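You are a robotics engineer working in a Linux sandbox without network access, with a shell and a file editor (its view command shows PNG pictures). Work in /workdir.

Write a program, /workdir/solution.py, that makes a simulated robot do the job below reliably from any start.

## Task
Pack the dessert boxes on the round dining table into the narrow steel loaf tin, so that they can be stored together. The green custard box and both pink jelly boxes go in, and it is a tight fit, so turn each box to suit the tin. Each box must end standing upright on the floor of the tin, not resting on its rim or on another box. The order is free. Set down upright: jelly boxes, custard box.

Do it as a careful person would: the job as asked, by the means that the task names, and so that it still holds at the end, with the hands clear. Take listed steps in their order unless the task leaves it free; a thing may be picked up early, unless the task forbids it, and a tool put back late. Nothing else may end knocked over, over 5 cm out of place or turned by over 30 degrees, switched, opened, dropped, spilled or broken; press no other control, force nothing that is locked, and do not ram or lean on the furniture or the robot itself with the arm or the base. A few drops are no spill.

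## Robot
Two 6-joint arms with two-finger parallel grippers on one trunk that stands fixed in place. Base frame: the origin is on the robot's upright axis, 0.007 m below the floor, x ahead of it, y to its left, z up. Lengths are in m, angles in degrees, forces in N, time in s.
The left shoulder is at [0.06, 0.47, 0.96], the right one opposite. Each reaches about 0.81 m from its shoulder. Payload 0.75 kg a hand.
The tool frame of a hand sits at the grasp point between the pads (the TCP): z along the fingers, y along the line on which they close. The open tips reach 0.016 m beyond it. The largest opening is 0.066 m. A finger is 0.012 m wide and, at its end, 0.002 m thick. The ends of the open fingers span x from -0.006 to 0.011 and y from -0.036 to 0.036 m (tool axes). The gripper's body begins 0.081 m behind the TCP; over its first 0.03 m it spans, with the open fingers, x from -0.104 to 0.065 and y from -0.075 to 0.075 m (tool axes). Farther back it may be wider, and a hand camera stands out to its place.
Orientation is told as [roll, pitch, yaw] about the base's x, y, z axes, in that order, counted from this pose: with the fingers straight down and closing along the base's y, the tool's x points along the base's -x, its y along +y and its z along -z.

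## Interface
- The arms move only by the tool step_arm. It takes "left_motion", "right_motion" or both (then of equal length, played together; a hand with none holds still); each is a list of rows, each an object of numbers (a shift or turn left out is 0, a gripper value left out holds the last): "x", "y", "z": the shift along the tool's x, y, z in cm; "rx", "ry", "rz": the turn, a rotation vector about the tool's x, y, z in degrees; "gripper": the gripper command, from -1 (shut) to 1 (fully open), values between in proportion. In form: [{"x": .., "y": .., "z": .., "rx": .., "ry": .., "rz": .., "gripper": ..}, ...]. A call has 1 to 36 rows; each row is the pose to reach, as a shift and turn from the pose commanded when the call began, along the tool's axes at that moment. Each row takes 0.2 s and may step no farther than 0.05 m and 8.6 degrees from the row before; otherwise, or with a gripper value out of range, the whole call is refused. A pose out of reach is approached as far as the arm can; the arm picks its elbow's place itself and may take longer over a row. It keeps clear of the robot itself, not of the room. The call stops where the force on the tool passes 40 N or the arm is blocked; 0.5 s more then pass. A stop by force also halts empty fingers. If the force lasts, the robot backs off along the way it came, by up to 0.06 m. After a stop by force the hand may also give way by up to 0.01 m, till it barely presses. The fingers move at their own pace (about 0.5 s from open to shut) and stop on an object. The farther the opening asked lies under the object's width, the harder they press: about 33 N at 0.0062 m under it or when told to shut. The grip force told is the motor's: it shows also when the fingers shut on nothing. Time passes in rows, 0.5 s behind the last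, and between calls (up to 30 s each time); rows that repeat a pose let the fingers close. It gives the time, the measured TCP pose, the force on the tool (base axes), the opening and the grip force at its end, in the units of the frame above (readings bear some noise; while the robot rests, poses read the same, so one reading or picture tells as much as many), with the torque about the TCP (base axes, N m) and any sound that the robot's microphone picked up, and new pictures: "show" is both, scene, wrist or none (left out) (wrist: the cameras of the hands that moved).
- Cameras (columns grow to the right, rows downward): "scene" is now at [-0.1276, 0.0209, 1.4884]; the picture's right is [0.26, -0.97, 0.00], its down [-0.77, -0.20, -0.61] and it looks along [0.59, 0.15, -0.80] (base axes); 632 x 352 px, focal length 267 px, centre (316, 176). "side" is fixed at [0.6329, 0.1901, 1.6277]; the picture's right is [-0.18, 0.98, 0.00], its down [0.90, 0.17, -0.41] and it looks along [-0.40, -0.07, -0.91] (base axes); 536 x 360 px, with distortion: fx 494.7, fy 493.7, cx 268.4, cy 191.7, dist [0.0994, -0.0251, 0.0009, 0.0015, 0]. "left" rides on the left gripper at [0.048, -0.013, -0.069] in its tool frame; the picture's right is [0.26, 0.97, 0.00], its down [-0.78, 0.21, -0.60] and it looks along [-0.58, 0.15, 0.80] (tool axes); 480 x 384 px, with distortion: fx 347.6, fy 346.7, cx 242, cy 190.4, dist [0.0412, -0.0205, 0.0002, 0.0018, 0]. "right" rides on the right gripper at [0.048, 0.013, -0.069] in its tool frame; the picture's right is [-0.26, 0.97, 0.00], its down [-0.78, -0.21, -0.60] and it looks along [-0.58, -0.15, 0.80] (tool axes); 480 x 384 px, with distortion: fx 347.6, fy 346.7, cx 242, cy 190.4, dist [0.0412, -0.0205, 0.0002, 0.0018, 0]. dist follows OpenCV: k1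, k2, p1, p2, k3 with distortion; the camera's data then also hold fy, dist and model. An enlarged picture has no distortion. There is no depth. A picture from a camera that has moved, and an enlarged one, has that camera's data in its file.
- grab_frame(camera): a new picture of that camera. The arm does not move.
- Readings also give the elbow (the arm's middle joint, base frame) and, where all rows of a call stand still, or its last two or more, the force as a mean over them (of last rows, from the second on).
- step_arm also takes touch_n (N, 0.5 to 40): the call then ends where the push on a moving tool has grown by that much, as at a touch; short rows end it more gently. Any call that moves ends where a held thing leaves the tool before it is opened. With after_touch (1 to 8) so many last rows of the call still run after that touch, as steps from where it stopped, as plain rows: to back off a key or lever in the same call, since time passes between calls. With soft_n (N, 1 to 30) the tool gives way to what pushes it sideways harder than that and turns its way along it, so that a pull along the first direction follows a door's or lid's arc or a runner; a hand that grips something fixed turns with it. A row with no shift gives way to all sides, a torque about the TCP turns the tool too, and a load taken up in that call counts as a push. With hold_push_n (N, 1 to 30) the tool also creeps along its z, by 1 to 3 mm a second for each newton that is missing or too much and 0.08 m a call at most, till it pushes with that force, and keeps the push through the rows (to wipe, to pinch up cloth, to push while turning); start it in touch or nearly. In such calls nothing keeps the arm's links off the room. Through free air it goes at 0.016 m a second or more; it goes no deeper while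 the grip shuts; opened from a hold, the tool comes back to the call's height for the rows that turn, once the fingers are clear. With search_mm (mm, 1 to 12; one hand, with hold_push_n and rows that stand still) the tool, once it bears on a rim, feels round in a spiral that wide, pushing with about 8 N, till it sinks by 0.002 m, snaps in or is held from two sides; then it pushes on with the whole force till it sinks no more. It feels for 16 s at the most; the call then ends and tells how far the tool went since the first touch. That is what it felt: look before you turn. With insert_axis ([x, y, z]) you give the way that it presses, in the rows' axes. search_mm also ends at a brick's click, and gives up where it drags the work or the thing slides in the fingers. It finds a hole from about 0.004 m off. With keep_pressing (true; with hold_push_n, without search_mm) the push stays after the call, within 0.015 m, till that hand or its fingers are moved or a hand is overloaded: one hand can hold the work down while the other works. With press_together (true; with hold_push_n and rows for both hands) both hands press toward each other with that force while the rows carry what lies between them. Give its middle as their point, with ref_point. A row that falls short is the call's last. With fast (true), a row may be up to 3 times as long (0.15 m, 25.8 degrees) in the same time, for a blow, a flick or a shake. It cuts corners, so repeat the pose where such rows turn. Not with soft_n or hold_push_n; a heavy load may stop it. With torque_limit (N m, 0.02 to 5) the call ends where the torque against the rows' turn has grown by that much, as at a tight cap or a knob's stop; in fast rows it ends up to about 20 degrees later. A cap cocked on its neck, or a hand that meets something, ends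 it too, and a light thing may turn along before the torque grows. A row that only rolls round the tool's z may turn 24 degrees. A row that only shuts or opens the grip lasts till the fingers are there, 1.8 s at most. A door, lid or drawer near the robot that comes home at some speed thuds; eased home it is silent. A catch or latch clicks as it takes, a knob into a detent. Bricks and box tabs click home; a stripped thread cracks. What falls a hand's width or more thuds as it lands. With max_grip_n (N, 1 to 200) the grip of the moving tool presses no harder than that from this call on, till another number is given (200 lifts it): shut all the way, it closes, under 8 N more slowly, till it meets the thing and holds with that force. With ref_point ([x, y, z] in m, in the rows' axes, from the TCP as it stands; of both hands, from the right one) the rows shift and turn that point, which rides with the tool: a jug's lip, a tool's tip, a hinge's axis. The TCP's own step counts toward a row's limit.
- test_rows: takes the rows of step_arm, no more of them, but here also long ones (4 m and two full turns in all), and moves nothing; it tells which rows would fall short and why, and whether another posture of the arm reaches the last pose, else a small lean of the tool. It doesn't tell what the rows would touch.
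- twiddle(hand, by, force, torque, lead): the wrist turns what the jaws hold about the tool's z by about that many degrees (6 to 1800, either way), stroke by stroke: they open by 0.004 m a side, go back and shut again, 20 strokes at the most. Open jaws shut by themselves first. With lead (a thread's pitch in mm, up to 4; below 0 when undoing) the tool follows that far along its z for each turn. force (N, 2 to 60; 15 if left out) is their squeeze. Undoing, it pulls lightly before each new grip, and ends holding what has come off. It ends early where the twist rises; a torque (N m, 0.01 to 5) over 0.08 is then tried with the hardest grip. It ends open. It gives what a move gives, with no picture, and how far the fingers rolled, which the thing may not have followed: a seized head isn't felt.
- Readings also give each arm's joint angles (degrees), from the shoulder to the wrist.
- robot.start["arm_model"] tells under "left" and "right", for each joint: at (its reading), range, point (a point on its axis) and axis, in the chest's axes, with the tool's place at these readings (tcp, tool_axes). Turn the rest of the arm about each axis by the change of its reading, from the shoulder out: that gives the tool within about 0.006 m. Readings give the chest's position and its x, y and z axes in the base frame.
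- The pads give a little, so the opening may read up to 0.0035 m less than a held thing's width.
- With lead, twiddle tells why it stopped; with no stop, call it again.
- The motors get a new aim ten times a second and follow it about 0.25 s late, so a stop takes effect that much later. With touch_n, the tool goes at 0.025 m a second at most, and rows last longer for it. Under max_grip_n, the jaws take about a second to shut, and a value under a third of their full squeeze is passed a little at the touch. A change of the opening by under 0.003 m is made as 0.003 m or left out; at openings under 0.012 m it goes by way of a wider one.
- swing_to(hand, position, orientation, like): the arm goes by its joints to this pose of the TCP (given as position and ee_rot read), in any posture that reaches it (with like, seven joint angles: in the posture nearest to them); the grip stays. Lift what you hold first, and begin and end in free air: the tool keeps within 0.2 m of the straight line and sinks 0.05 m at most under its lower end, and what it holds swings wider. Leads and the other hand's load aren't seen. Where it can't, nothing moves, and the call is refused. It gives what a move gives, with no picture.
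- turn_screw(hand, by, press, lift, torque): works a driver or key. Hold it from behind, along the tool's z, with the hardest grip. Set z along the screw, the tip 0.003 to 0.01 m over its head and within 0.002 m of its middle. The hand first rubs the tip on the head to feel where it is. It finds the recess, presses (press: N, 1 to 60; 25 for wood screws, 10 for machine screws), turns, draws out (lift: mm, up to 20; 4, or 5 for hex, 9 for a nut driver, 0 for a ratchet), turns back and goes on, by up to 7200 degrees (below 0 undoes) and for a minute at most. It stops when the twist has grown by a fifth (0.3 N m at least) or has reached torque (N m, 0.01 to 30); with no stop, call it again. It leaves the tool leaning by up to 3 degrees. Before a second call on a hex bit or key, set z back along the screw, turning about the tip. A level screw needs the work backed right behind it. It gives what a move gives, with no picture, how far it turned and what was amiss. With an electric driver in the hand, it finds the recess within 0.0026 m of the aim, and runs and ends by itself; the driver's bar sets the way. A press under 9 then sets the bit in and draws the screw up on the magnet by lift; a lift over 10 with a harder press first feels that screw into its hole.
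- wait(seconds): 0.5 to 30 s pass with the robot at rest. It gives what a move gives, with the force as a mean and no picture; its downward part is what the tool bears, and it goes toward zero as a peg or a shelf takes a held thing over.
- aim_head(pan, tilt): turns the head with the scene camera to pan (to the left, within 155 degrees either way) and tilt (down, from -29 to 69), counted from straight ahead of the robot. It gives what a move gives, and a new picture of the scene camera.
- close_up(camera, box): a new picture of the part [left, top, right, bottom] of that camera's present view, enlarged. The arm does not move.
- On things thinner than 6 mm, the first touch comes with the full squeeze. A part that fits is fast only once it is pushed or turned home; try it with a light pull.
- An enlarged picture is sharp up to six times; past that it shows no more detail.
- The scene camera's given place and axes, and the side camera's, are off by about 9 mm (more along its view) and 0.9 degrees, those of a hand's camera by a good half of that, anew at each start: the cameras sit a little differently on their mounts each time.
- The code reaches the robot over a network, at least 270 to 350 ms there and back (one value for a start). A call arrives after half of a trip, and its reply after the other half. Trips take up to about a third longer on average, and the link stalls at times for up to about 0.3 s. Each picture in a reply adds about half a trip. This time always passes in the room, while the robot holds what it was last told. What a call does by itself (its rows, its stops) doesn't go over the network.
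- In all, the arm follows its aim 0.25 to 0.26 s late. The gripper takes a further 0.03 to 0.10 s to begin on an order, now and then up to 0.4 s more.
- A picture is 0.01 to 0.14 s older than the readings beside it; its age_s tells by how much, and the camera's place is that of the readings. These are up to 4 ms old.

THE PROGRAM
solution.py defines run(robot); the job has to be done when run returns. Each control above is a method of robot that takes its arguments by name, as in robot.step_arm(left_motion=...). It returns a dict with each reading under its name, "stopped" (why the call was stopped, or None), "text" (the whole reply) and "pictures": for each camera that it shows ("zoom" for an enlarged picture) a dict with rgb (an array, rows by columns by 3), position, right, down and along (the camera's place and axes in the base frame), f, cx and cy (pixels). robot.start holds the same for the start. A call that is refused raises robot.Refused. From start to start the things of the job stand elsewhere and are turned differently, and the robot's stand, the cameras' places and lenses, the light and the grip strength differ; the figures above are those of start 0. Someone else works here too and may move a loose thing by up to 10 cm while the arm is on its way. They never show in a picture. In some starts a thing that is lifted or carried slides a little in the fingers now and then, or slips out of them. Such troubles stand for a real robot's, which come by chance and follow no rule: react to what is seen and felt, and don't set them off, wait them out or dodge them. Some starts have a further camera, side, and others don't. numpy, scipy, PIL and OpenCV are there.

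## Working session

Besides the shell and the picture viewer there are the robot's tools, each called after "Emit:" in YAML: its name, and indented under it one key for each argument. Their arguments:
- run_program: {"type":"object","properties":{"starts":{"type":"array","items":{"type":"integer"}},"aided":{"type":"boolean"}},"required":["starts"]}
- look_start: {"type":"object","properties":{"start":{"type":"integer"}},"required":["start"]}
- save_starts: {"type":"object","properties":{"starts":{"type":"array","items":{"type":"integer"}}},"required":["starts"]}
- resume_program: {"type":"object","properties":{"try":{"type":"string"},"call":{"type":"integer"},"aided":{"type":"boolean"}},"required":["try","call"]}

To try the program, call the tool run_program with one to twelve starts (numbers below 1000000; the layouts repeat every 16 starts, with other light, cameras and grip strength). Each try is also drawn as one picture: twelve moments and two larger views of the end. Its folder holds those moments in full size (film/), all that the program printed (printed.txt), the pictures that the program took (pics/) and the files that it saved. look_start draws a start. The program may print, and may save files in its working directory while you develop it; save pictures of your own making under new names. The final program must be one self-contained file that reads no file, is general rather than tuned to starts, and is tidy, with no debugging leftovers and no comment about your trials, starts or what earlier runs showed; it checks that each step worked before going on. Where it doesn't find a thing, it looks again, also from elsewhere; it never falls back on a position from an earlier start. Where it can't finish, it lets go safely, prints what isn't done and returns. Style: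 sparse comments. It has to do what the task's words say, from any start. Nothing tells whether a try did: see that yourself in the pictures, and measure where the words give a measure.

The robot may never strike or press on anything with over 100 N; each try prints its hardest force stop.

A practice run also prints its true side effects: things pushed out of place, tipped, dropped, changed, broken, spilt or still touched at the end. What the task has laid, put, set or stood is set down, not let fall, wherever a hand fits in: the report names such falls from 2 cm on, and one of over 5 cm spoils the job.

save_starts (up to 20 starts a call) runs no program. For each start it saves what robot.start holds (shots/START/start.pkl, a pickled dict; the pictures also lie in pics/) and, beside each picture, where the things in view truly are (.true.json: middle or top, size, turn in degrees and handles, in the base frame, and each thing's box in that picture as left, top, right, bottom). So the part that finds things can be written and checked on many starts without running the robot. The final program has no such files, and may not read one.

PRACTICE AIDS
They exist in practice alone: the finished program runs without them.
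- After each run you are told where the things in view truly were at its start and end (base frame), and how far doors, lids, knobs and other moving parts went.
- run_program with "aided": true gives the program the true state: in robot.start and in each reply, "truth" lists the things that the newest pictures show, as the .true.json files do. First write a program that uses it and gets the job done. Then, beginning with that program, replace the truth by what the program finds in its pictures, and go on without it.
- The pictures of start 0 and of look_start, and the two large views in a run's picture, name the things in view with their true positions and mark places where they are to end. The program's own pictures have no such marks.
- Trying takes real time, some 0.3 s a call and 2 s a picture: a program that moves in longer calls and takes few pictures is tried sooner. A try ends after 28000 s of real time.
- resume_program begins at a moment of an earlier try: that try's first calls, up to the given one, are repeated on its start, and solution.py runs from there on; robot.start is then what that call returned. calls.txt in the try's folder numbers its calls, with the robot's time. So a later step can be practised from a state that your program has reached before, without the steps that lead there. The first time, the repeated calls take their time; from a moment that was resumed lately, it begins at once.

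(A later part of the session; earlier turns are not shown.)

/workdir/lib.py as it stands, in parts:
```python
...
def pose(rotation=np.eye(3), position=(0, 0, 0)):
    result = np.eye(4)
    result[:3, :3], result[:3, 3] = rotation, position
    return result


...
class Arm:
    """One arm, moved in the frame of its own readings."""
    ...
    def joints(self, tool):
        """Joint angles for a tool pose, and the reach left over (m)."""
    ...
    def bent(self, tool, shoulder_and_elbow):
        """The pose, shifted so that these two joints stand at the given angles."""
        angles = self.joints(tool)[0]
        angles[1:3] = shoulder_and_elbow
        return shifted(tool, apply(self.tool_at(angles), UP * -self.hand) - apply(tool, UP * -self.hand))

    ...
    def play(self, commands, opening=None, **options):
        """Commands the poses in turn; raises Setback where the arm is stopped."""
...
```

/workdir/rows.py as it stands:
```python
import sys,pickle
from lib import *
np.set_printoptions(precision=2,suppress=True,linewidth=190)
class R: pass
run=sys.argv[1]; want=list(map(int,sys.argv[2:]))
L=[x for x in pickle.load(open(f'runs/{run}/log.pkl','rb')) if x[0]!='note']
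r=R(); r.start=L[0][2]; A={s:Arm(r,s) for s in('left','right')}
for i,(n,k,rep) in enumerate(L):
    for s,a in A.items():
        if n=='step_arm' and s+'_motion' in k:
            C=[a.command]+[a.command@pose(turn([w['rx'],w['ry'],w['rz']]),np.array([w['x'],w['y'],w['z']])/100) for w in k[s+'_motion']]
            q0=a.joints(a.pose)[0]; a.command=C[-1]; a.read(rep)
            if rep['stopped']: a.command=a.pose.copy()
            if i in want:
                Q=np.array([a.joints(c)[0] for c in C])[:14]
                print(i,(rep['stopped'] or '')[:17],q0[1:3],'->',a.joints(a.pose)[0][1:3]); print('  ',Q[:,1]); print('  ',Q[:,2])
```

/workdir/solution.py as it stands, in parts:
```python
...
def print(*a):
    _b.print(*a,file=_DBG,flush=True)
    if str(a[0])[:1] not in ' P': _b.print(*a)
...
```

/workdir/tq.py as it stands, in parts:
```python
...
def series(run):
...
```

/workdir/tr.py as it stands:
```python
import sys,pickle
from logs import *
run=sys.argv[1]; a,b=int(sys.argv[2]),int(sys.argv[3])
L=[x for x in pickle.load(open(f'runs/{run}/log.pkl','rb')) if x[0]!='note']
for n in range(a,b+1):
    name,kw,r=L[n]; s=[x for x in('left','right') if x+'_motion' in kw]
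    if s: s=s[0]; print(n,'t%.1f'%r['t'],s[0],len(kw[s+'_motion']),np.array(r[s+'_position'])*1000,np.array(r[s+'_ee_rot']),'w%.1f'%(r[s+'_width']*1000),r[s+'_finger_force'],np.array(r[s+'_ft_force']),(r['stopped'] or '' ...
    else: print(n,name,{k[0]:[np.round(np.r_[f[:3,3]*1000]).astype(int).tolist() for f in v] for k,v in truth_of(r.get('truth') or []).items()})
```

Emit:
run_program:
  starts: [1011,90909,58]
  aided: true

```text
start 1011: the program ran to its end; ended at 424 s after 298 calls; force stops 4, the hardest at 40 N; side effects: none; picture: runs/025_start1011/film.png
truly, at the start (base frame, m): jelly powder box middle [0.475, 0.153, 0.804], turned 0.0 degrees; loaf tin top [0.424, -0.067, 0.763], turned 0.0 degrees; jelly powder box middle [0.474, -0.287, 0.804], turned 0.0 degrees; custard powder box middle [0.555, -0.008, 0.824], turned -90.0 degrees; loaf tin middle [0.424, -0.067, 0.794], turned 0.0 degrees
truly, at the end (base frame, m): jelly powder box middle [0.424, 0.003, 0.808], turned 0.0 degrees; loaf tin top [0.424, -0.067, 0.763], turned 0.0 degrees; jelly powder box middle [0.425, -0.138, 0.808], turned 0.0 degrees; custard powder box middle [0.421, -0.07, 0.828], turned -91.0 degrees
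truly, parts that move: kitchen timer dial turns from 0 (shut) to 355 (open) degrees: 0 at the start, 0 to 0 on the way, 0 at the end
!! 137 ['stopped in row 2 (left hand): the force on the tool passed its limit at 40 N (the readings are from after the stop); the commanded pose is now the measured one']
!! 139 ['stopped in row 6 (left hand): the force on the tool passed its limit at 40 N (the readings are from after the stop); the commanded pose is now the measured one']
!! 141 ['stopped in row 6 (left hand): the force on the tool passed its limit at 40 N (the readings are from after the stop); the commanded pose is now the measured one']
Looking again: stopped in row 2 (left hand): the force on the tool passed its limit at 40 N (the readings are from after the stop); the commanded pose is now the measured one
!! 209 ['stopped in row 2 (right hand): the force on the tool passed its limit at 40 N (the readings are from after the stop); the commanded pose is now the measured one']
Looking again: stopped in row 2 (right hand): the force on the tool passed its limit at 40 N (the readings are from after the stop); the commanded pose is now the measured one
All three boxes stand in the tin.
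cpu 56

start 90909: the program ran to its end; ended at 416 s after 287 calls; force stops 1, the hardest at 40 N; side effects: none; picture: runs/025_start90909/film.png
truly, at the start (base frame, m): jelly powder box middle [0.423, 0.349, 0.788], turned 5.0 degrees; loaf tin top [0.39, 0.126, 0.747], turned 5.0 degrees; jelly powder box middle [0.457, -0.09, 0.788], turned 5.0 degrees; custard powder box middle [0.515, 0.196, 0.808], turned -85.0 degrees; loaf tin middle [0.39, 0.126, 0.778], turned 5.0 degrees; kitchen timer dial middle [0.705, -0.05, 0.791], turned to 0.0 degrees (shut 0.0, open 355.0); kitchen timer middle [0.705, -0.05, 0.761], turned -85.0 degrees
truly, at the end (base frame, m): jelly powder box middle [0.383, 0.197, 0.792], turned 4.0 degrees; loaf tin top [0.39, 0.125, 0.747], turned 5.0 degrees; jelly powder box middle [0.396, 0.049, 0.792], turned 4.0 degrees; custard powder box middle [0.391, 0.123, 0.812], turned -85.0 degrees
truly, parts that move: kitchen timer dial turns from 0 (shut) to 355 (open) degrees: 0 at the start, 0 to 0 on the way, 0 at the end
!! 139 ['stopped in row 4 (left hand): the force on the tool passed its limit at 40 N (the readings are from after the stop); the commanded pose is now the measured one']
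Looking again: stopped in row 4 (left hand): the force on the tool passed its limit at 40 N (the readings are from after the stop); the commanded pose is now the measured one
All three boxes stand in the tin.
cpu 47

start 58: the program ran to its end; ended at 263 s after 201 calls; force stops 0; side effects: none; picture: runs/025_start58/film.png
truly, at the start (base frame, m): jelly powder box middle [0.381, 0.262, 0.801], turned 0.0 degrees; loaf tin top [0.331, 0.042, 0.76], turned 0.0 degrees; jelly powder box middle [0.381, -0.178, 0.801], turned 0.0 degrees; custard powder box middle [0.461, 0.102, 0.821], turned -90.0 degrees; loaf tin middle [0.331, 0.042, 0.791], turned 0.0 degrees; kitchen timer dial middle [0.631, -0.158, 0.803], turned to 0.0 degrees (shut 0.0, open 355.0); kitchen timer middle [0.631, -0.158, 0.773], turned -90.0 degrees; round dining table middle [0.631, 0.042, 0.378], turned -90.0 degrees
truly, at the end (base frame, m): jelly powder box middle [0.332, 0.116, 0.805], turned -1.0 degrees; loaf tin top [0.331, 0.042, 0.76], turned 0.0 degrees; jelly powder box middle [0.332, -0.03, 0.805], turned 0.0 degrees; custard powder box middle [0.332, 0.042, 0.825], turned -90.0 degrees
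truly, parts that move: kitchen timer dial turns from 0 (shut) to 355 (open) degrees: 0 at the start, 0 to 0 on the way, 0 at the end
!! 87 ['stopped in row 6 (right hand): the held thing left the tool; the commanded pose is now the measured one']
Looking again: stopped in row 6 (right hand): the held thing left the tool; the commanded pose is now the measured one
All three boxes stand in the tin.
cpu 31
```

```bash
cd /workdir && python rows.py 025_start1011 136 137 139 141 208 209;  python tq.py 025_start1011 136 162 | cut -c1-140; python tq.py 025_start1011 208 275 | cut -c1-140; grep PLAN runs/025_start1011/dbg.txt
```

```text
136  [61.01 44.63] -> [58.94 35.07]
   [60.85 57.79 56.65 55.64 54.76 54.03 53.46 53.09 52.96 52.96]
   [45.13 44.84 44.32 43.55 42.53 41.23 39.6  37.61 35.16 35.16]
137 stopped in row 2  [58.94 35.07] -> [58.9  35.08]
   [52.96 52.27 51.95 51.85 51.82 51.82]
   [35.16 34.96 33.36 31.28 29.31 29.31]
139 stopped in row 6  [58.92 34.99] -> [58.54 34.76]
   [58.9  58.9  58.89 56.19 54.38 54.38 56.   56.66 56.89 57.13 57.13]
   [35.08 35.08 34.23 34.11 33.98 33.98 36.38 38.29 40.2  42.11 42.11]
141 stopped in row 6  [58.62 34.66] -> [58.59 34.89]
   [58.54 58.54 58.54 55.93 54.21 54.21 55.84 56.48 56.71 56.94 56.94]
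   [34.76 34.76 33.91 33.78 33.65 33.65 36.09 38.03 39.97 41.91 41.91]
208  [56.99 52.88] -> [52.92 40.92]
   [53.55 52.44 51.38 50.44 49.61 48.9  48.33 47.92 47.68 47.68]
   [54.68 53.56 52.81 51.86 50.7  49.31 47.67 45.75 43.5  43.5 ]
209 stopped in row 2  [52.92 40.92] -> [51.06 43.61]
   [47.68 44.78 44.78]
   [43.5  47.36 47.36]
136 l 9 q [58.94 35.07] moved [-2.06 -9.56] dcmd [-7.89 -9.96] err [-5.99  0.09] tau [ -0.02 -13.4   -4.79] F36 
137 l 5 q [58.9  35.08] moved [-0.05  0.01] dcmd [ 5.94 -0.08] err [0. 0.] tau [-0.14 -0.1  -0.43] F8 STOP
138 l 1 q [58.92 34.99] moved [ 0.03 -0.09] dcmd [0. 0.] err [-0.03  0.09] tau [-0.03 -0.62 -0.8 ] F10 
139 l 10 q [58.54 34.76] moved [-0.38 -0.23] dcmd [-0.35 -0.32] err [0. 0.] tau [-0.06 -0.2  -0.87] F13 STOP
140 l 1 q [58.62 34.66] moved [ 0.07 -0.1 ] dcmd [0. 0.] err [-0.07  0.1 ] tau [-0.04 -0.35 -0.27] F1 
141 l 10 q [58.59 34.89] moved [-0.03  0.23] dcmd [0.05 0.13] err [0. 0.] tau [-0.09 -1.47  0.24] F18 STOP
142 l 1 q [58.61 34.83] moved [ 0.02 -0.06] dcmd [0. 0.] err [-0.02  0.06] tau [ 0.43 -1.07  0.36] F17 
143 l 2 q [58.61 34.85] moved [-0.    0.01] dcmd [0.07 0.33] err [0.06 0.38] tau [ 0.5  -0.59  0.05] F8 
144 l 2 q [58.61 35.26] moved [0.   0.41] dcmd [0.08 0.32] err [0.14 0.28] tau [-0.41 -1.    0.27] F14 
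145 l 2 q [58.66 35.88] moved [0.05 0.62] dcmd [0.09 0.31] err [ 0.18 -0.03] tau [ 0.07 -0.02  0.78] F14 
146 l 2 q [58.76 35.68] moved [ 0.1  -0.19] dcmd [0.1  0.29] err [0.17 0.46] tau [-0.1  -0.03  0.07] F3 
147 l 2 q [58.66 36.59] moved [-0.09  0.9 ] dcmd [0.1  0.28] err [ 0.37 -0.17] tau [-0.34  0.06  0.7 ] F12 
148 l 2 q [58.74 36.46] moved [ 0.08 -0.13] dcmd [0.11 0.27] err [0.4  0.23] tau [-0.12  0.72  0.57] F6 
149 l 2 q [58.75 37.11] moved [0.01 0.65] dcmd [0.11 0.26] err [ 0.5  -0.17] tau [0.1  0.25 0.79] F12 
150 l 2 q [58.77 37.06] moved [ 0.01 -0.05] dcmd [0.12 0.25] err [0.61 0.13] tau [-0.31  0.54  0.51] F6 
151 l 2 q [58.93 36.92] moved [ 0.16 -0.14] dcmd [0.13 0.23] err [0.57 0.5 ] tau [0.06 1.29 0.67] F4 
152 l 2 q [58.9  37.55] moved [-0.03  0.62] dcmd [0.13 0.22] err [0.74 0.1 ] tau [0.25 1.24 0.99] F8 
153 l 2 q [58.93 37.88] moved [0.04 0.33] dcmd [0.14 0.21] err [ 0.84 -0.02] tau [0.02 1.   0.85] F7 
154 l 2 q [58.91 38.39] moved [-0.03  0.51] dcmd [0.14 0.2 ] err [ 1.   -0.32] tau [-0.16  1.49  1.07] F7 
155 l 2 q [59.3  38.28] moved [ 0.4  -0.11] dcmd [0.15 0.19] err [ 0.75 -0.02] tau [0.35 1.78 0.37] F7 
156 l 2 q [59.29 38.99] moved [-0.02  0.71] dcmd [0.15 0.18] err [ 0.92 -0.55] tau [0.47 0.6  0.77] F8 
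157 l 2 q [59.59 38.93] moved [ 0.31 -0.06] dcmd [0.16 0.17] err [ 0.77 -0.32] tau [ 0.45  1.36 -0.33] F13 
158 l 2 q [59.84 38.93] moved [ 0.25 -0.  ] dcmd [0.16 0.16] err [ 0.69 -0.15] tau [ 0.04  1.46 -0.63] F18 
159 l 2 q [59.74 39.22] moved [-0.1  0.3] dcmd [0.17 0.15] err [ 0.95 -0.29] tau [-0.18  0.99  0.31] F2 
160 l 2 q [59.93 39.14] moved [ 0.19 -0.08] dcmd [0.17 0.15] err [ 0.93 -0.06] tau [-0.63  1.    0.41] F3 
161 l 2 q [60.16 39.14] moved [0.22 0.  ] dcmd [0.18 0.14] err [0.88 0.07] tau [-0.09  1.24  0.94] F7 
162 l 2 q [60.36 39.45] moved [0.21 0.31] dcmd [0.18 0.13] err [ 0.86 -0.11] tau [-0.4   1.69  0.15] F9 
208 r 9 q [52.92 40.92] moved [ -4.07 -11.96] dcmd [ -5.88 -11.17] err [-5.24  2.58] tau [-0.23 -6.71 -3.6 ] F13 
209 r 2 q [51.06 43.61] moved [-1.86  2.69] dcmd [3.38 0.11] err [0. 0.] tau [-0.43  1.58 -2.12] F36 STOP
210 r 1 q [51.23 43.37] moved [ 0.16 -0.24] dcmd [0. 0.] err [-0.16  0.24] tau [-0.5   1.45 -2.26] F37 
211 r 7 q [51.28 44.45] moved [0.05 1.07] dcmd [0.15 2.  ] err [-0.07  1.17] tau [0.27 1.05 1.04] F8 
212 r 6 q [55.12 50.76] moved [3.84 6.31] dcmd [3.97 6.19] err [0.06 1.04] tau [0.08 1.57 0.88] F4 
214 r 2 q [55.64 51.54] moved [0.52 0.78] dcmd [0.5  0.38] err [0.04 0.64] tau [0.08 1.34 0.34] F4 
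215 r 2 q [56.56 51.35] moved [ 0.92 -0.19] dcmd [ 0.63 -0.  ] err [-0.25  0.82] tau [-0.1   1.02 -1.26] F16 
217 r 2 q [56.83 51.19] moved [ 0.27 -0.16] dcmd [0.23 0.05] err [-0.29  1.03] tau [-0.28  1.44 -0.19] F8 
218 r 2 q [57.21 51.47] moved [0.38 0.28] dcmd [0.23 0.04] err [-0.45  0.8 ] tau [-0.01  1.4  -2.1 ] F26 
219 r 2 q [57.36 51.36] moved [ 0.15 -0.11] dcmd [0.23 0.04] err [-0.36  0.94] tau [-0.02  1.46 -1.6 ] F21 
220 r 2 q [57.53 51.4 ] moved [0.17 0.04] dcmd [0.24 0.03] err [-0.29  0.93] tau [-0.2   2.07 -1.61] F24 
221 r 2 q [57.59 51.43] moved [0.06 0.03] dcmd [0.24 0.02] err [-0.11  0.93] tau [ 0.06  1.99 -1.04] F19 
222 r 2 q [57.69 51.18] moved [ 0.09 -0.25] dcmd [0.24 0.02] err [0.04 1.19] tau [-0.23  3.27 -1.18] F27 
223 r 1 q [57.56 51.36] moved [-0.12  0.17] dcmd [-1.   -0.12] err [-0.84  0.9 ] tau [-0.03  0.19 -1.74] F19 
224 r 1 q [57.53 51.38] moved [-0.03  0.02] dcmd [0. 0.] err [-0.81  0.88] tau [ 0.01  0.2  -1.38] F15 
225 r 5 q [56.2  51.02] moved [-1.34 -0.35] dcmd [-2.8  -0.41] err [-2.28  0.83] tau [ 0.13 -4.66  0.64] F31 
226 r 6 q [53.69 46.85] moved [-2.51 -4.17] dcmd [-3.23 -3.64] err [-3.    1.36] tau [ 0.4  -4.84 -2.66] F9 
227 r 34 q [-26.7  112.02] moved [-80.4   65.17] dcmd [-78.26  63.72] err [-0.87 -0.09] tau [-0.26 -2.55  1.87] F15 
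228 r 1 q [-26.8 112.1] moved [-0.09  0.09] dcmd [0. 0.] err [-0.77 -0.18] tau [-0.21 -2.01  1.79] F13 
234 l 19 q [45.07 55.56] moved [ 73.22 -58.25] dcmd [ 73.36 -57.97] err [ 1.15 -0.56] tau [-0.23  2.55  1.81] F8 
237 l 5 q [50.42 55.2 ] moved [ 5.35 -0.37] dcmd [ 5.1  -0.89] err [ 0.9  -1.08] tau [-0.12  3.14 -1.41] F26 
239 l 2 q [50.47 55.75] moved [0.05 0.55] dcmd [-0.12  1.29] err [ 0.72 -0.35] tau [0.02 1.7  1.63] F8 
240 l 2 q [50.4  56.21] moved [-0.07  0.46] dcmd [-0.26  0.19] err [ 0.53 -0.62] tau [0.43 0.31 0.73] F4 
242 l 5 q [54.08 57.77] moved [3.68 1.56] dcmd [4.57 1.08] err [ 1.42 -1.1 ] tau [0.07 2.7  1.93] F8 
243 l 2 q [54.77 57.38] moved [ 0.68 -0.39] dcmd [ 0.57 -0.94] err [ 1.31 -1.66] tau [ 0.2   2.66 -0.58] F16 
245 l 2 q [55.41 55.69] moved [ 0.64 -1.69] dcmd [ 0.45 -1.29] err [ 1.12 -1.26] tau [-0.16  2.29 -1.83] F27 
247 l 1 q [55.53 55.67] moved [ 0.12 -0.03] dcmd [0. 0.] err [ 1.   -1.23] tau [ 0.09  1.59 -0.75] F14 
253 l 9 q [49.08 48.81] moved [-6.45 -6.86] dcmd [-9.59 -7.02] err [-2.14 -1.4 ] tau [ 0.38 -6.07 -3.22] F12 
254 l 5 q [48.05 48.33] moved [-1.02 -0.48] dcmd [-0.88 -0.33] err [-2.   -1.25] tau [-0.38 -6.53 -0.34] F33 
256 l 18 q [35.4  69.66] moved [-12.65  21.33] dcmd [-12.86  22.45] err [-2.21 -0.14] tau [-0.68 -6.35  0.56] F28 
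257 l 2 q [35.43 71.22] moved [0.03 1.55] dcmd [1.88 1.31] err [-0.36 -0.38] tau [ 0.85 -1.65  0.91] F12 
260 l 2 q [35.44 70.98] moved [ 0.01 -0.24] dcmd [ 0.44 -0.98] err [ 0.08 -1.12] tau [ 0.22  0.27 -2.64] F18 
261 l 2 q [35.52 70.21] moved [ 0.07 -0.77] dcmd [ 0.47 -0.32] err [ 0.47 -0.67] tau [-0.22  1.21 -2.75] F22 
262 l 2 q [35.6 70.9] moved [0.09 0.69] dcmd [0.26 0.82] err [ 0.64 -0.54] tau [0.28 0.96 1.28] F6 
263 l 2 q [35.63 70.92] moved [0.02 0.02] dcmd [ 0.22 -0.68] err [ 0.84 -1.24] tau [ 0.22  1.27 -1.57] F15 
266 l 2 q [36.31 66.61] moved [ 0.68 -4.31] dcmd [ 0.53 -4.09] err [ 0.68 -1.02] tau [-0.33  1.94 -2.45] F26 
267 l 2 q [36.31 66.58] moved [-0.   -0.02] dcmd [-1.62  0.85] err [-0.94 -0.14] tau [-0.44 -3.17  0.38] F16 
270 l 3 q [36.39 68.76] moved [0.08 2.18] dcmd [1.57 2.12] err [ 0.55 -0.2 ] tau [0.65 1.45 1.19] F5 
271 l 3 q [37.3  69.65] moved [0.91 0.89] dcmd [0.93 0.74] err [ 0.57 -0.36] tau [0.09 1.63 0.4 ] F4 
272 l 3 q [37.88 70.49] moved [0.58 0.84] dcmd [0.75 0.76] err [ 0.74 -0.43] tau [0.32 1.27 1.06] F5 
273 l 3 q [38.75 71.25] moved [0.87 0.77] dcmd [0.98 0.7 ] err [ 0.86 -0.5 ] tau [0.43 1.17 1.25] F6 
274 l 3 q [39.81 71.57] moved [1.07 0.32] dcmd [0.97 0.63] err [ 0.76 -0.19] tau [0.18 1.03 0.91] F4 
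275 l 3 q [40.82 72.43] moved [1.   0.86] dcmd [0.81 0.91] err [ 0.57 -0.14] tau [0.46 1.19 1.27] F6 
 #8 PLAN jelly 1.77 right 0 0 0.018 0 -1 <426 -152 794 y-1.0>
 #67 PLAN jelly 7.74 left 180 -20 0.003 0 1 <428 -6 794 y-1.0>
 #117 PLAN custard 10.5 left 0 -60 0.018 0 0 <427 -79 814 y89.0>
 #183 PLAN custard 11 right 180 -60 0.018 0 0 <427 -79 814 y89.0>
 #233 PLAN custard 12.1 left 0 -60 0.018 0 0 <427 -79 814 y89.0>
```

```bash
cd /workdir && python tr.py 025_start1011 126 146; ls runs/025_start1011/film runs/025_start1011/pics | head -60; sed -n 134,142p runs/025_start1011/calls.txt; python tq.py 025_start1011 163 180 | cut -c1-140
```

```text
126 grab_frame {'j': [[424, 3, 808], [425, -138, 808]], 'c': [[555, -8, 824]], 't': [[424, -67, 794]]}
127 t184.3 l 2 [555.6  -9.3 876.1] [ 4.7 60.8 96.3] w66.0 0.0 [-27.4  15.2   3.8] 
128 t185.5 l 2 [556.8  -8.4 874.9] [ 4.7 60.8 96.3] w66.0 0.1 [-28.1  15.2   4.5] 
129 grab_frame {'j': [[424, 3, 808], [425, -138, 808]], 'c': [[555, -8, 824]], 't': [[424, -67, 794]]}
130 t187.9 l 1 [556.6  -8.1 874. ] [ 4.3 60.5 95.7] w47.1 13.2 [-3.5  1.2  3.2] 
131 grab_frame {'j': [[424, 3, 808], [425, -138, 808]], 'c': [[555, -8, 824]], 't': [[424, -67, 794]]}
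132 close_up {'j': [[424, 3, 808], [425, -138, 808]], 'c': [[555, -8, 824]], 't': [[424, -67, 794]]}
133 close_up {'j': [[424, 3, 808], [425, -138, 808]], 'c': [[555, -8, 824]], 't': [[424, -67, 794]]}
134 close_up {'j': [[424, 3, 808], [425, -138, 808]], 'c': [[555, -8, 824]], 't': [[424, -67, 794]]}
135 close_up {'j': [[424, 3, 808], [425, -138, 808]], 'c': [[555, -8, 824]], 't': [[424, -67, 794]]}
136 t194.1 l 9 [556.4  -6.  936.9] [ 10.6  57.5 101. ] w47.1 13.3 [ 25.4 -16.1 -19.1] 
137 t195.2 l 5 [557.6  -5.7 936.6] [ 10.1  57.3 100.9] w47.1 13.3 [-6.9  3.9 -1.7] stopped in row 2 
138 t196.3 l 1 [557.6  -5.6 936.5] [ 10.1  57.2 100.9] w47.1 13.3 [-8.5  4.5 -2.8] 
139 t198.2 l 10 [553.8  -3.7 938.9] [ 12.1  56.  102.3] w47.1 13.9 [-11.4   6.7  -2.5] stopped in row 6 
140 t199.2 l 1 [553.8  -3.8 938.9] [ 12.   56.1 102.1] w47.1 13.0 [-0.3  0.6 -0.5] 
141 t201.0 l 10 [551.2  -2.7 936.5] [ 13.8  55.3 103.5] w47.1 13.8 [15.6 -8.7  0.6] stopped in row 6 
142 t202.1 l 1 [551.1  -2.7 936.3] [ 13.8  55.2 103.5] w47.1 13.5 [14.1 -8.8  1.1] 
143 t203.3 l 2 [551.6  -2.8 936.4] [ 13.5  55.3 103.3] w47.1 13.4 [ 6.5 -4.2  0.6] 
144 t204.5 l 2 [551.6  -2.6 934.2] [ 13.4  55.3 103.2] w47.1 13.4 [12.8 -6.3  0.8] 
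145 t205.8 l 2 [551.4  -2.6 930.5] [ 13.4  55.3 103.2] w47.1 13.5 [12.4 -7.   2.4] 
146 t207.0 l 2 [551.5  -2.7 930.7] [ 13.3  55.4 103. ] w47.1 14.1 [ 3.1 -1.   0.8] 
runs/025_start1011/film:
00_0s.png
01_23s.png
02_46s.png
03_70s.png
04_92s.png
05_122s.png
06_146s.png
07_184s.png
08_228s.png
09_285s.png
10_361s.png
11_424s.png

runs/025_start1011/pics:
000_left.json
000_left.png
000_right.json
000_right.png
000_scene.json
000_scene.png
000_side.json
000_side.png
004_scene.json
004_scene.png
005_zoom.json
005_zoom.png
006_zoom.json
006_zoom.png
007_zoom.json
007_zoom.png
008_zoom.json
008_zoom.png
009_zoom.json
009_zoom.png
013_right.json
013_right.png
014_zoom.json
014_zoom.png
016_right.json
016_right.png
022_right.json
022_right.png
027_right.json
027_right.png
030_right.json
030_right.png
031_zoom.json
031_zoom.png
032_zoom.json
032_zoom.png
033_zoom.json
033_zoom.png
034_zoom.json
034_zoom.png
038_right.json
038_right.png
042_right.json
042_right.png
043_zoom.json
134 190.6 s close_up
135 191.2 s close_up
136 194.1 s step_arm
137 195.2 s step_arm
138 196.3 s step_arm
139 198.2 s step_arm
140 199.2 s step_arm
141 201.0 s step_arm
142 202.1 s step_arm
163 l 2 q [60.36 39.51] moved [-0.    0.07] dcmd [0.18 0.12] err [ 1.04 -0.06] tau [-0.23  1.31  1.02] F7 
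164 l 2 q [60.42 39.93] moved [0.06 0.42] dcmd [0.19 0.11] err [ 1.17 -0.37] tau [-0.41  1.96  1.07] F5 
165 l 2 q [60.72 40.17] moved [0.3  0.24] dcmd [0.19 0.1 ] err [ 1.07 -0.51] tau [0.16 1.65 1.28] F8 
166 l 2 q [60.86 40.3 ] moved [0.14 0.12] dcmd [0.2  0.09] err [ 1.12 -0.54] tau [-0.    1.33  0.69] F3 
167 l 2 q [61.21 40.27] moved [ 0.35 -0.03] dcmd [0.2  0.08] err [ 0.98 -0.43] tau [-0.18  1.08  0.15] F4 
168 l 2 q [61.45 40.33] moved [0.24 0.06] dcmd [0.21 0.08] err [ 0.95 -0.41] tau [-0.24  1.68 -0.31] F14 
169 l 2 q [61.53 40.34] moved [0.09 0.01] dcmd [0.21 0.07] err [ 1.07 -0.35] tau [-0.5   1.65  1.07] F6 
170 l 2 q [61.43 40.66] moved [-0.1   0.32] dcmd [0.21 0.06] err [ 1.39 -0.61] tau [-0.28  2.71  1.17] F5 
171 l 2 q [61.54 40.57] moved [ 0.11 -0.08] dcmd [0.22 0.05] err [ 1.49 -0.47] tau [-0.41  2.76  1.38] F6 
172 l 1 q [61.46 40.72] moved [-0.08  0.15] dcmd [-0.89 -0.27] err [ 0.68 -0.89] tau [-0.    1.24 -0.44] F17 
173 l 1 q [61.56 40.51] moved [ 0.1  -0.21] dcmd [0. 0.] err [ 0.58 -0.68] tau [ 0.1   0.86 -1.27] F24 
174 l 5 q [61.41 39.56] moved [-0.15 -0.95] dcmd [-2.03 -0.64] err [-1.3  -0.37] tau [-0.43 -4.89  0.21] F38 
175 l 6 q [58.35 35.3 ] moved [-3.06 -4.26] dcmd [-2.6  -5.43] err [-0.84 -1.55] tau [ 0.19 -4.63 -2.55] F10 
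176 l 36 q [26.41 67.78] moved [-31.95  32.48] dcmd [-31.54  33.14] err [-0.43 -0.88] tau [ 0.24 -3.71  1.56] F24 
177 l 12 q [-27.91 113.6 ] moved [-54.32  45.82] dcmd [-53.11  46.07] err [ 0.77 -0.63] tau [ 0.35 -2.3   1.94] F15 
178 l 1 q [-28.16 113.81] moved [-0.25  0.21] dcmd [0. 0.] err [ 1.01 -0.85] tau [-0.04 -1.97  0.66] F9 
```

View /workdir/runs/025_start1011/film.png

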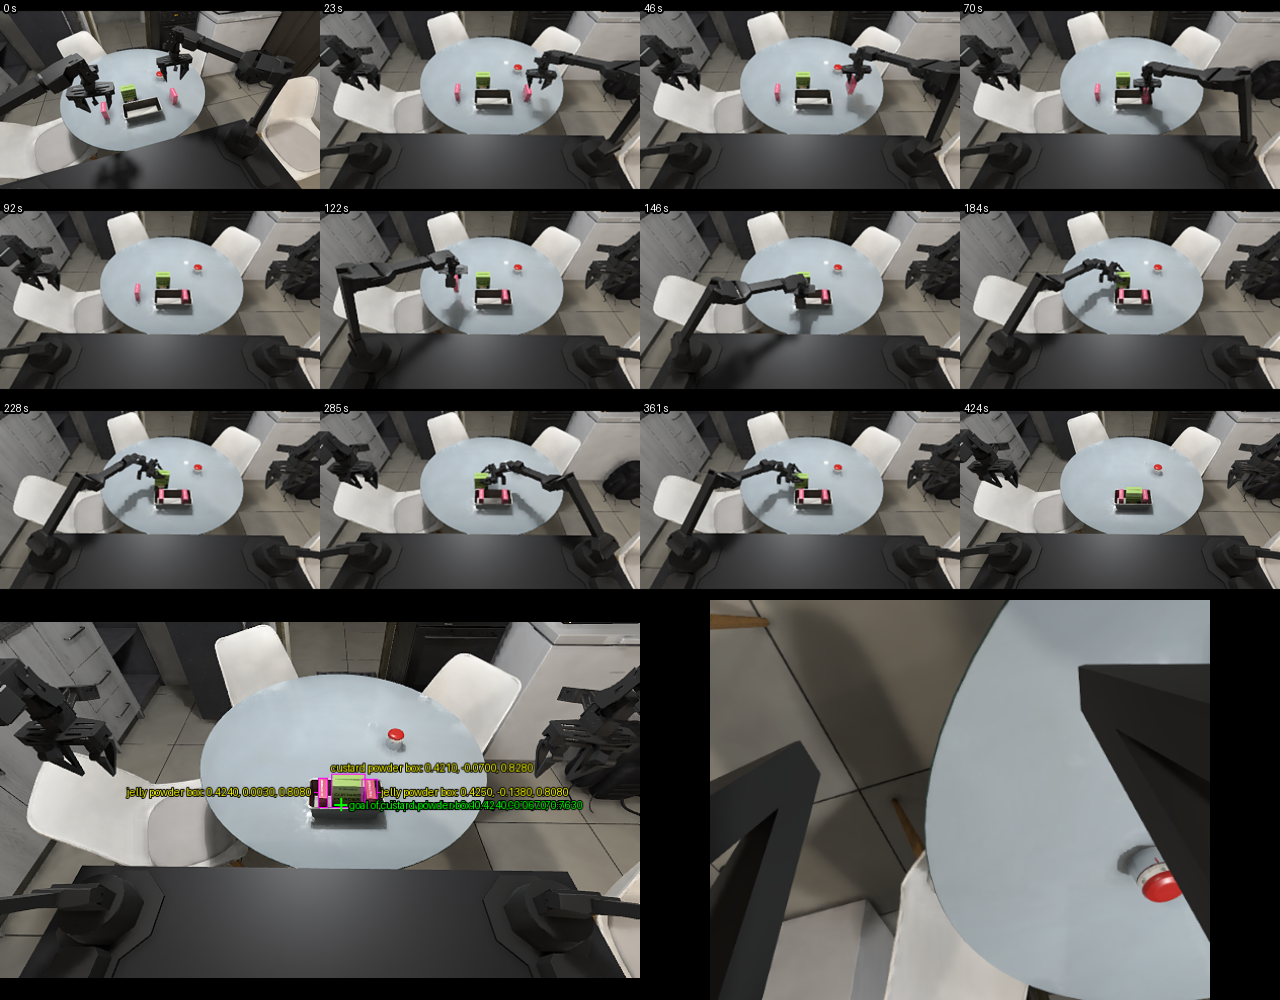

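```bash
cd /workdir && cat > exp_st.py <<'E'

def run(robot):
    np.set_printoptions(precision=2,suppress=True)
    def show(tag,r): print(tag,r['left_position'],r['left_joint angles'],r['left_ft_force'],r['left_torque'],(r['stopped'] or '')[:60])
    show('start',robot.start)
    show('wait',robot.wait(seconds=2))
    for cam in ('side','scene','left'): robot.grab_frame(camera=cam)
    show('wait',robot.wait(seconds=5))
    print(robot.start['text'])
E
(cat lib.py; cat exp_st.py) > solution.py
python - <<'E'
import glob
from tq import *
for run in sorted(sum((glob.glob(f'runs/{p}_*/log.pkl') for p in '008 010 011 015 017 018 022 025'.split()),[])):
    run=run.split('/')[1]
    for d in series(run):
        if d['tau'][1]<-8: print(run,d['i'],d['s'],d['q'][:3],d['dq'][1:3],d['e'][1:3],d['tau'][1:3],d['F'])
E
```

```text
025_start1011 136 left [-31.46  58.94  35.07] [-2.06 -9.56] [-5.99  0.09] [-13.4   -4.79] [ 25.4 -16.1 -19.1]
```

Emit:
resume_program:
  try: "025_start1011"
  call: 136
  aided: true

```text
start 1011: the program ran to its end; ended at 204 s after 5 calls; force stops 0; side effects: custard powder box is still touched; picture: runs/026_start1011/film.png
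truly, at the start (base frame, m): jelly powder box middle [0.475, 0.153, 0.804], turned 0.0 degrees; loaf tin top [0.424, -0.067, 0.763], turned 0.0 degrees; jelly powder box middle [0.474, -0.287, 0.804], turned 0.0 degrees; custard powder box middle [0.555, -0.008, 0.824], turned -90.0 degrees; loaf tin middle [0.424, -0.067, 0.794], turned 0.0 degrees
truly, at the end (base frame, m): jelly powder box middle [0.424, 0.003, 0.808], turned 0.0 degrees; loaf tin top [0.424, -0.067, 0.763], turned 0.0 degrees; jelly powder box middle [0.425, -0.138, 0.808], turned 0.0 degrees; custard powder box middle [0.553, -0.003, 0.887], turned -90.0 degrees; loaf tin middle [0.424, -0.067, 0.794], turned 0.0 degrees; round dining table middle [0.724, -0.068, 0.382], turned -90.0 degrees; kitchen timer dial middle [0.724, -0.268, 0.807], turned to 0.0 degrees (shut 0.0, open 355.0); kitchen timer middle [0.724, -0.268, 0.776], turned -90.0 degrees
truly, parts that move: kitchen timer dial turns from 0 (shut) to 355 (open) degrees: 0 at the start, 0 to 0 on the way, 0 at the end
start [0.5565, -0.0061, 0.9369] [31.5, 59.0, 0.0, 35.0, 55.9, 62.5, 109.9] [25.7, -16.4, -18.0] [-0.26, -0.13, 0.32] 
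wait [0.5565, -0.0062, 0.938] [31.5, 59.0, 0.0, 34.9, 55.9, 62.5, 110.0] [23.3, -15.6, -19.2] [-0.26, -0.14, 0.31] 
wait [0.5565, -0.0062, 0.9381] [31.5, 59.0, 0.0, 34.9, 55.9, 62.5, 110.0] [25.8, -16.3, -19.3] [-0.22, -0.15, 0.29] 
t: 194.1
left_position: [0.5565, -0.0061, 0.9369]
left_ee_rot: [10.6, 57.5, 101.0]
left_ft_force: [25.7, -16.4, -18.0]
left_torque: [-0.26, -0.13, 0.32]
left_width: 0.0471
left_finger_force: 13.7
left_joint angles: [31.5, 59.0, 0.0, 35.0, 55.9, 62.5, 109.9]
left_elbow: [0.3051, 0.32, 1.0641]
right_position: [0.2838, -0.4664, 1.0743]
right_ee_rot: [2.7, -0.7, 0.0]
right_ft_force: [11.0, 0.7, 3.0]
right_torque: [0.01, -0.44, 0.01]
right_width: 0.066
right_finger_force: 0.0
right_joint angles: [-1.5, -26.0, 0.0, 112.6, 2.7, 92.8, -1.4]
right_elbow: [-0.018, -0.4679, 1.256]
left joints allow a turn about the tool's z of: [280.0, -60.0]
chest position: [0.0001, -0.0001, 0.96]
chest axes: [[1.0, 0.0, -0.0001], [0.0, 1.0, 0.0], [0.0001, 0.0, 1.0]]
head pan, tilt: [0.0, 52.1]
```

```bash
cd /workdir && ls runs/026_start1011/pics | grep png; python - <<'E'
from PIL import Image
import glob
fs=sorted(glob.glob('runs/026_start1011/pics/*.png'))[-3:]
ims=[Image.open(f).convert('RGB') for f in fs]
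W=sum(i.width for i in ims); o=Image.new('RGB',(W,400)); x=0
for i in ims: o.paste(i,(x,0)); x+=i.width
o.save('stuck.png')
E
```

```text
166_side.png
167_scene.png
168_left.png
```

View /workdir/stuck.png

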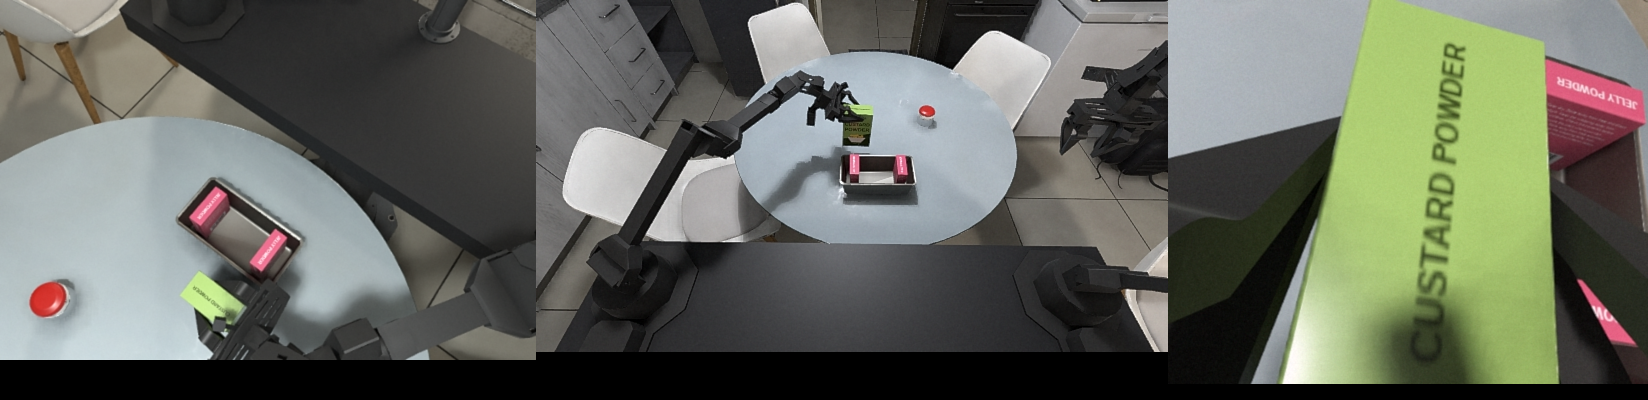

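```bash
cd /workdir && cat > exp_st.py <<'E'

def run(robot):
    import pickle
    np.set_printoptions(precision=2,suppress=True)
    robot.start['arm_model']=MODEL
    arm=Arm(robot,'left')
    arm.command=arm.bent(arm.pose,[52.96,35.16])
    arm.command=np.array(CMD)
    real=robot.step_arm
    class P:
        Refused=robot.Refused
        def step_arm(s,**k):
            s.last=real(**k); return s.last
    arm.robot=p=P()
    def go(sh,el,n):
        c=arm.joints(arm.command)[0][1:3]
        try: arm.play([arm.bent(arm.command,q) for q in np.linspace(c,[sh,el],n+1)[1:]]); r='ok'
        except Setback as e: r=str(e)[:17]
        print(sh,el,n,'->',arm.joints(arm.pose)[0][1:3],arm.pose[:3,3]*1000,p.last['left_ft_force'],r)
    go(59,35,3); go(57,35,2); go(56,35,1); go(55,35,1); go(54,35,1); go(59,35,3); go(59,42,4); go(59,41,1); go(57,41,2); go(56,41,1); go(55,41,1); go(54,40.5,1); go(52,40,2); go(48,39,3)
E
python - <<'E' > exp_const.py
import pickle
from tq import *
L=pickle.load(open('runs/025_start1011/log.pkl','rb'))
import json
print('MODEL=',json.dumps(L[0][2]['arm_model'],default=lambda x:np.asarray(x).tolist()))
for d in series('025_start1011'):
    if d['i']==136: print('CMD=',d['a'].command.tolist())
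E
(cat lib.py exp_const.py exp_st.py) > solution.py; python -m py_compile solution.py
```

```text
(no output)
```

Emit:
resume_program:
  try: "025_start1011"
  call: 136
  aided: true

```text
start 1011: the program crashed; ended at 194 s after 0 calls; force stops 0; side effects: custard powder box is still touched; picture: runs/027_start1011/film.png
truly, at the start (base frame, m): jelly powder box middle [0.475, 0.153, 0.804], turned 0.0 degrees; loaf tin top [0.424, -0.067, 0.763], turned 0.0 degrees; jelly powder box middle [0.474, -0.287, 0.804], turned 0.0 degrees; custard powder box middle [0.555, -0.008, 0.824], turned -90.0 degrees; loaf tin middle [0.424, -0.067, 0.794], turned 0.0 degrees
truly, at the end (base frame, m): jelly powder box middle [0.424, 0.003, 0.808], turned 0.0 degrees; loaf tin top [0.424, -0.067, 0.763], turned 0.0 degrees; jelly powder box middle [0.425, -0.138, 0.808], turned 0.0 degrees; custard powder box middle [0.552, -0.003, 0.887], turned -90.0 degrees; loaf tin middle [0.424, -0.067, 0.794], turned 0.0 degrees; round dining table middle [0.724, -0.068, 0.382], turned -90.0 degrees; kitchen timer dial middle [0.724, -0.268, 0.807], turned to 0.0 degrees (shut 0.0, open 355.0); kitchen timer middle [0.724, -0.268, 0.776], turned -90.0 degrees
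truly, parts that move: kitchen timer dial turns from 0 (shut) to 355 (open) degrees: 0 at the start, 0 to 0 on the way, 0 at the end
 in _run_module_as_main
  File "<frozen runpy>", line 88, in _run_code
          ~~~~~~~~~~~~~~^^^^^^^^^^^^^^^
  File "<frozen runpy>", line 294, in run_path
  File "<frozen runpy>", line 98, in _run_module_code
  File "<frozen runpy>", line 88, in _run_code
  File "solution.py", line 1377, in <module>
    MODEL= {"left": {"at": [59.97, 12.49, 0.0, 71.73, 0.01, 96.53, 59.84], "range": [[-175.0, 175.0], [-104.0, 70.0], [0.0, 0.0], [2.0, 178.0], [-175.0, 175.0], [-105.0, 126.0], [-175.0, 175.0]], "point": [[0.06, 0.47, -0.0481], [0.06, 0.47, 0.0], [0.06, 0.47, 0.0], [0.1216, 0.3635, 0.28], [0.2211, 0.1912, 0.3002], [0.2709, 0.1051, 0.3102], [0.2702, 0.1063, 0.2055]], "axis": [[0.0, 0.0, -1.0], [0.8658, 0.5004, 0.0], [0.0, 0.0, 0.0], [0.8658, 0.5004, 0.0], [-0.4979, 0.8614, -0.1007], [0.8658, 0.5004, -0.0001], [0.0067, -0.0113, 0.9999]], "slides": [false, false, false, false, false, false, false], "tcp": [0.2697, 0.1073, 0.1105], "tool_axes": [[-1.0, 0.0016, 0.0059], [0.0016, 0.9999, 0.0113], [-0.0059, 0.0113, -0.9999]]}, "right": {"at": [40.22, 5.97, 0.0, 79.81, -0.03, 94.95, 40.15], "range": [[-175.0, 175.0], [-104.0, 70.0], [0.0, 0.0], [2.0, 178.0], [-175.0, 175.0], [-105.0, 126.0], [-175.0, 175.0]], "point": [[0.06, -0.47, -0.048], [0.06, -0.47, 0.0], [0.06, -0.47, 0.0], [0.129, -0.4116, 0.2922], [0.2813, -0.2828, 0.3069], [0.3575, -0.2184, 0.3143], [0.3565, -0.2193, 0.2095]], "axis": [[0.0, 0.0, 1.0], [-0.6458, 0.7635, 0.0], [0.0, 0.0, 0.0], [-0.6458, 0.7635, 0.0], [0.7615, 0.644, 0.0736], [-0.6457, 0.7636, -0.0005], [-0.0094, -0.0086, -0.9999]], "slides": [false, false, false, false, false, false, false], "tcp": [0.3557, -0.2201, 0.1145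], "tool_axes": [[-1.0, -0.0005, 0.0086], [-0.0005, 1.0, -0.0086], [-0.0086, -0.0086, -0.9999]]}}
                                                                                                                                                                                                                                                                                                                                                                                                                                                                                                                                                                          ^^^^^
NameError: name 'false' is not defined. Did you mean: 'False'?
```

```bash
cd /workdir && sed -i 's/false/False/g' exp_const.py && (cat lib.py exp_const.py exp_st.py) > solution.py; python -c "import solution"
```

```text
(no output)
```

Emit:
resume_program:
  try: "025_start1011"
  call: 136
  aided: true

```text
start 1011: the program ran to its end; ended at 212 s after 15 calls; force stops 3, the hardest at 40 N; side effects: custard powder box is still touched; picture: runs/028_start1011/film.png
truly, at the start (base frame, m): jelly powder box middle [0.475, 0.153, 0.804], turned 0.0 degrees; loaf tin top [0.424, -0.067, 0.763], turned 0.0 degrees; jelly powder box middle [0.474, -0.287, 0.804], turned 0.0 degrees; custard powder box middle [0.555, -0.008, 0.824], turned -90.0 degrees; loaf tin middle [0.424, -0.067, 0.794], turned 0.0 degrees
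truly, at the end (base frame, m): jelly powder box middle [0.424, 0.003, 0.808], turned 0.0 degrees; loaf tin top [0.424, -0.067, 0.763], turned 0.0 degrees; jelly powder box middle [0.425, -0.138, 0.808], turned 0.0 degrees; custard powder box middle [0.532, 0.014, 0.842], turned -90.0 degrees; loaf tin middle [0.424, -0.067, 0.794], turned 0.0 degrees; round dining table middle [0.724, -0.068, 0.382], turned -90.0 degrees; kitchen timer dial middle [0.724, -0.268, 0.807], turned to 0.0 degrees (shut 0.0, open 355.0); kitchen timer middle [0.724, -0.268, 0.776], turned -90.0 degrees
truly, parts that move: kitchen timer dial turns from 0 (shut) to 355 (open) degrees: 0 at the start, 0 to 0 on the way, 0 at the end
59 35 3 -> [59.12 35.01] [564.7 -11.1 943.3] [-21.7, 13.8, -0.9] ok
57 35 2 -> [59.1  34.97] [563.6 -10.5 942.4] [1.9, -1.5, -6.1] ok
56 35 1 -> [59.22 34.49] [562.9  -9.6 942.1] [4.7, -3.5, -9.1] ok
55 35 1 -> [59.21 34.5 ] [561.3  -8.8 940.9] [27.7, -17.2, -11.1] ok
54 35 1 -> [59.27 34.64] [560.3  -8.3 938.7] [2.3, -2.3, 0.4] stopped in row 1 
59 35 3 -> [59.23 35.23] [559.7  -7.6 934.9] [17.1, -9.6, 0.3] ok
59 42 4 -> [59.6  41.15] [556.4  -5.6 900.4] [16.3, -8.7, -1.8] ok
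59 41 1 -> [59.58 41.19] [556.5  -5.5 900.3] [-19.3, 11.7, -3.8] ok
57 41 2 -> [59.54 40.88] [554.1  -4.1 899.6] [-3.4, 0.6, -11.5] ok
56 41 1 -> [59.36 40.77] [553.5  -3.7 901.6] [35.4, -22.9, -12.6] ok
55 41 1 -> [59.29 40.96] [551.8  -2.5 899.9] [39.1, -23.4, -17.5] ok
54 40.5 1 -> [59.3  40.62] [549.6  -1.3 899.2] [22.9, -15.7, -21.4] ok
52 40 2 -> [59.41 40.45] [548.4  -0.3 897.6] [-6.4, 4.5, -0.5] stopped in row 2 
48 39 3 -> [59.25 40.78] [540.9   5.9 890. ] [-2.5, 1.9, -1.9] stopped in row 3
```

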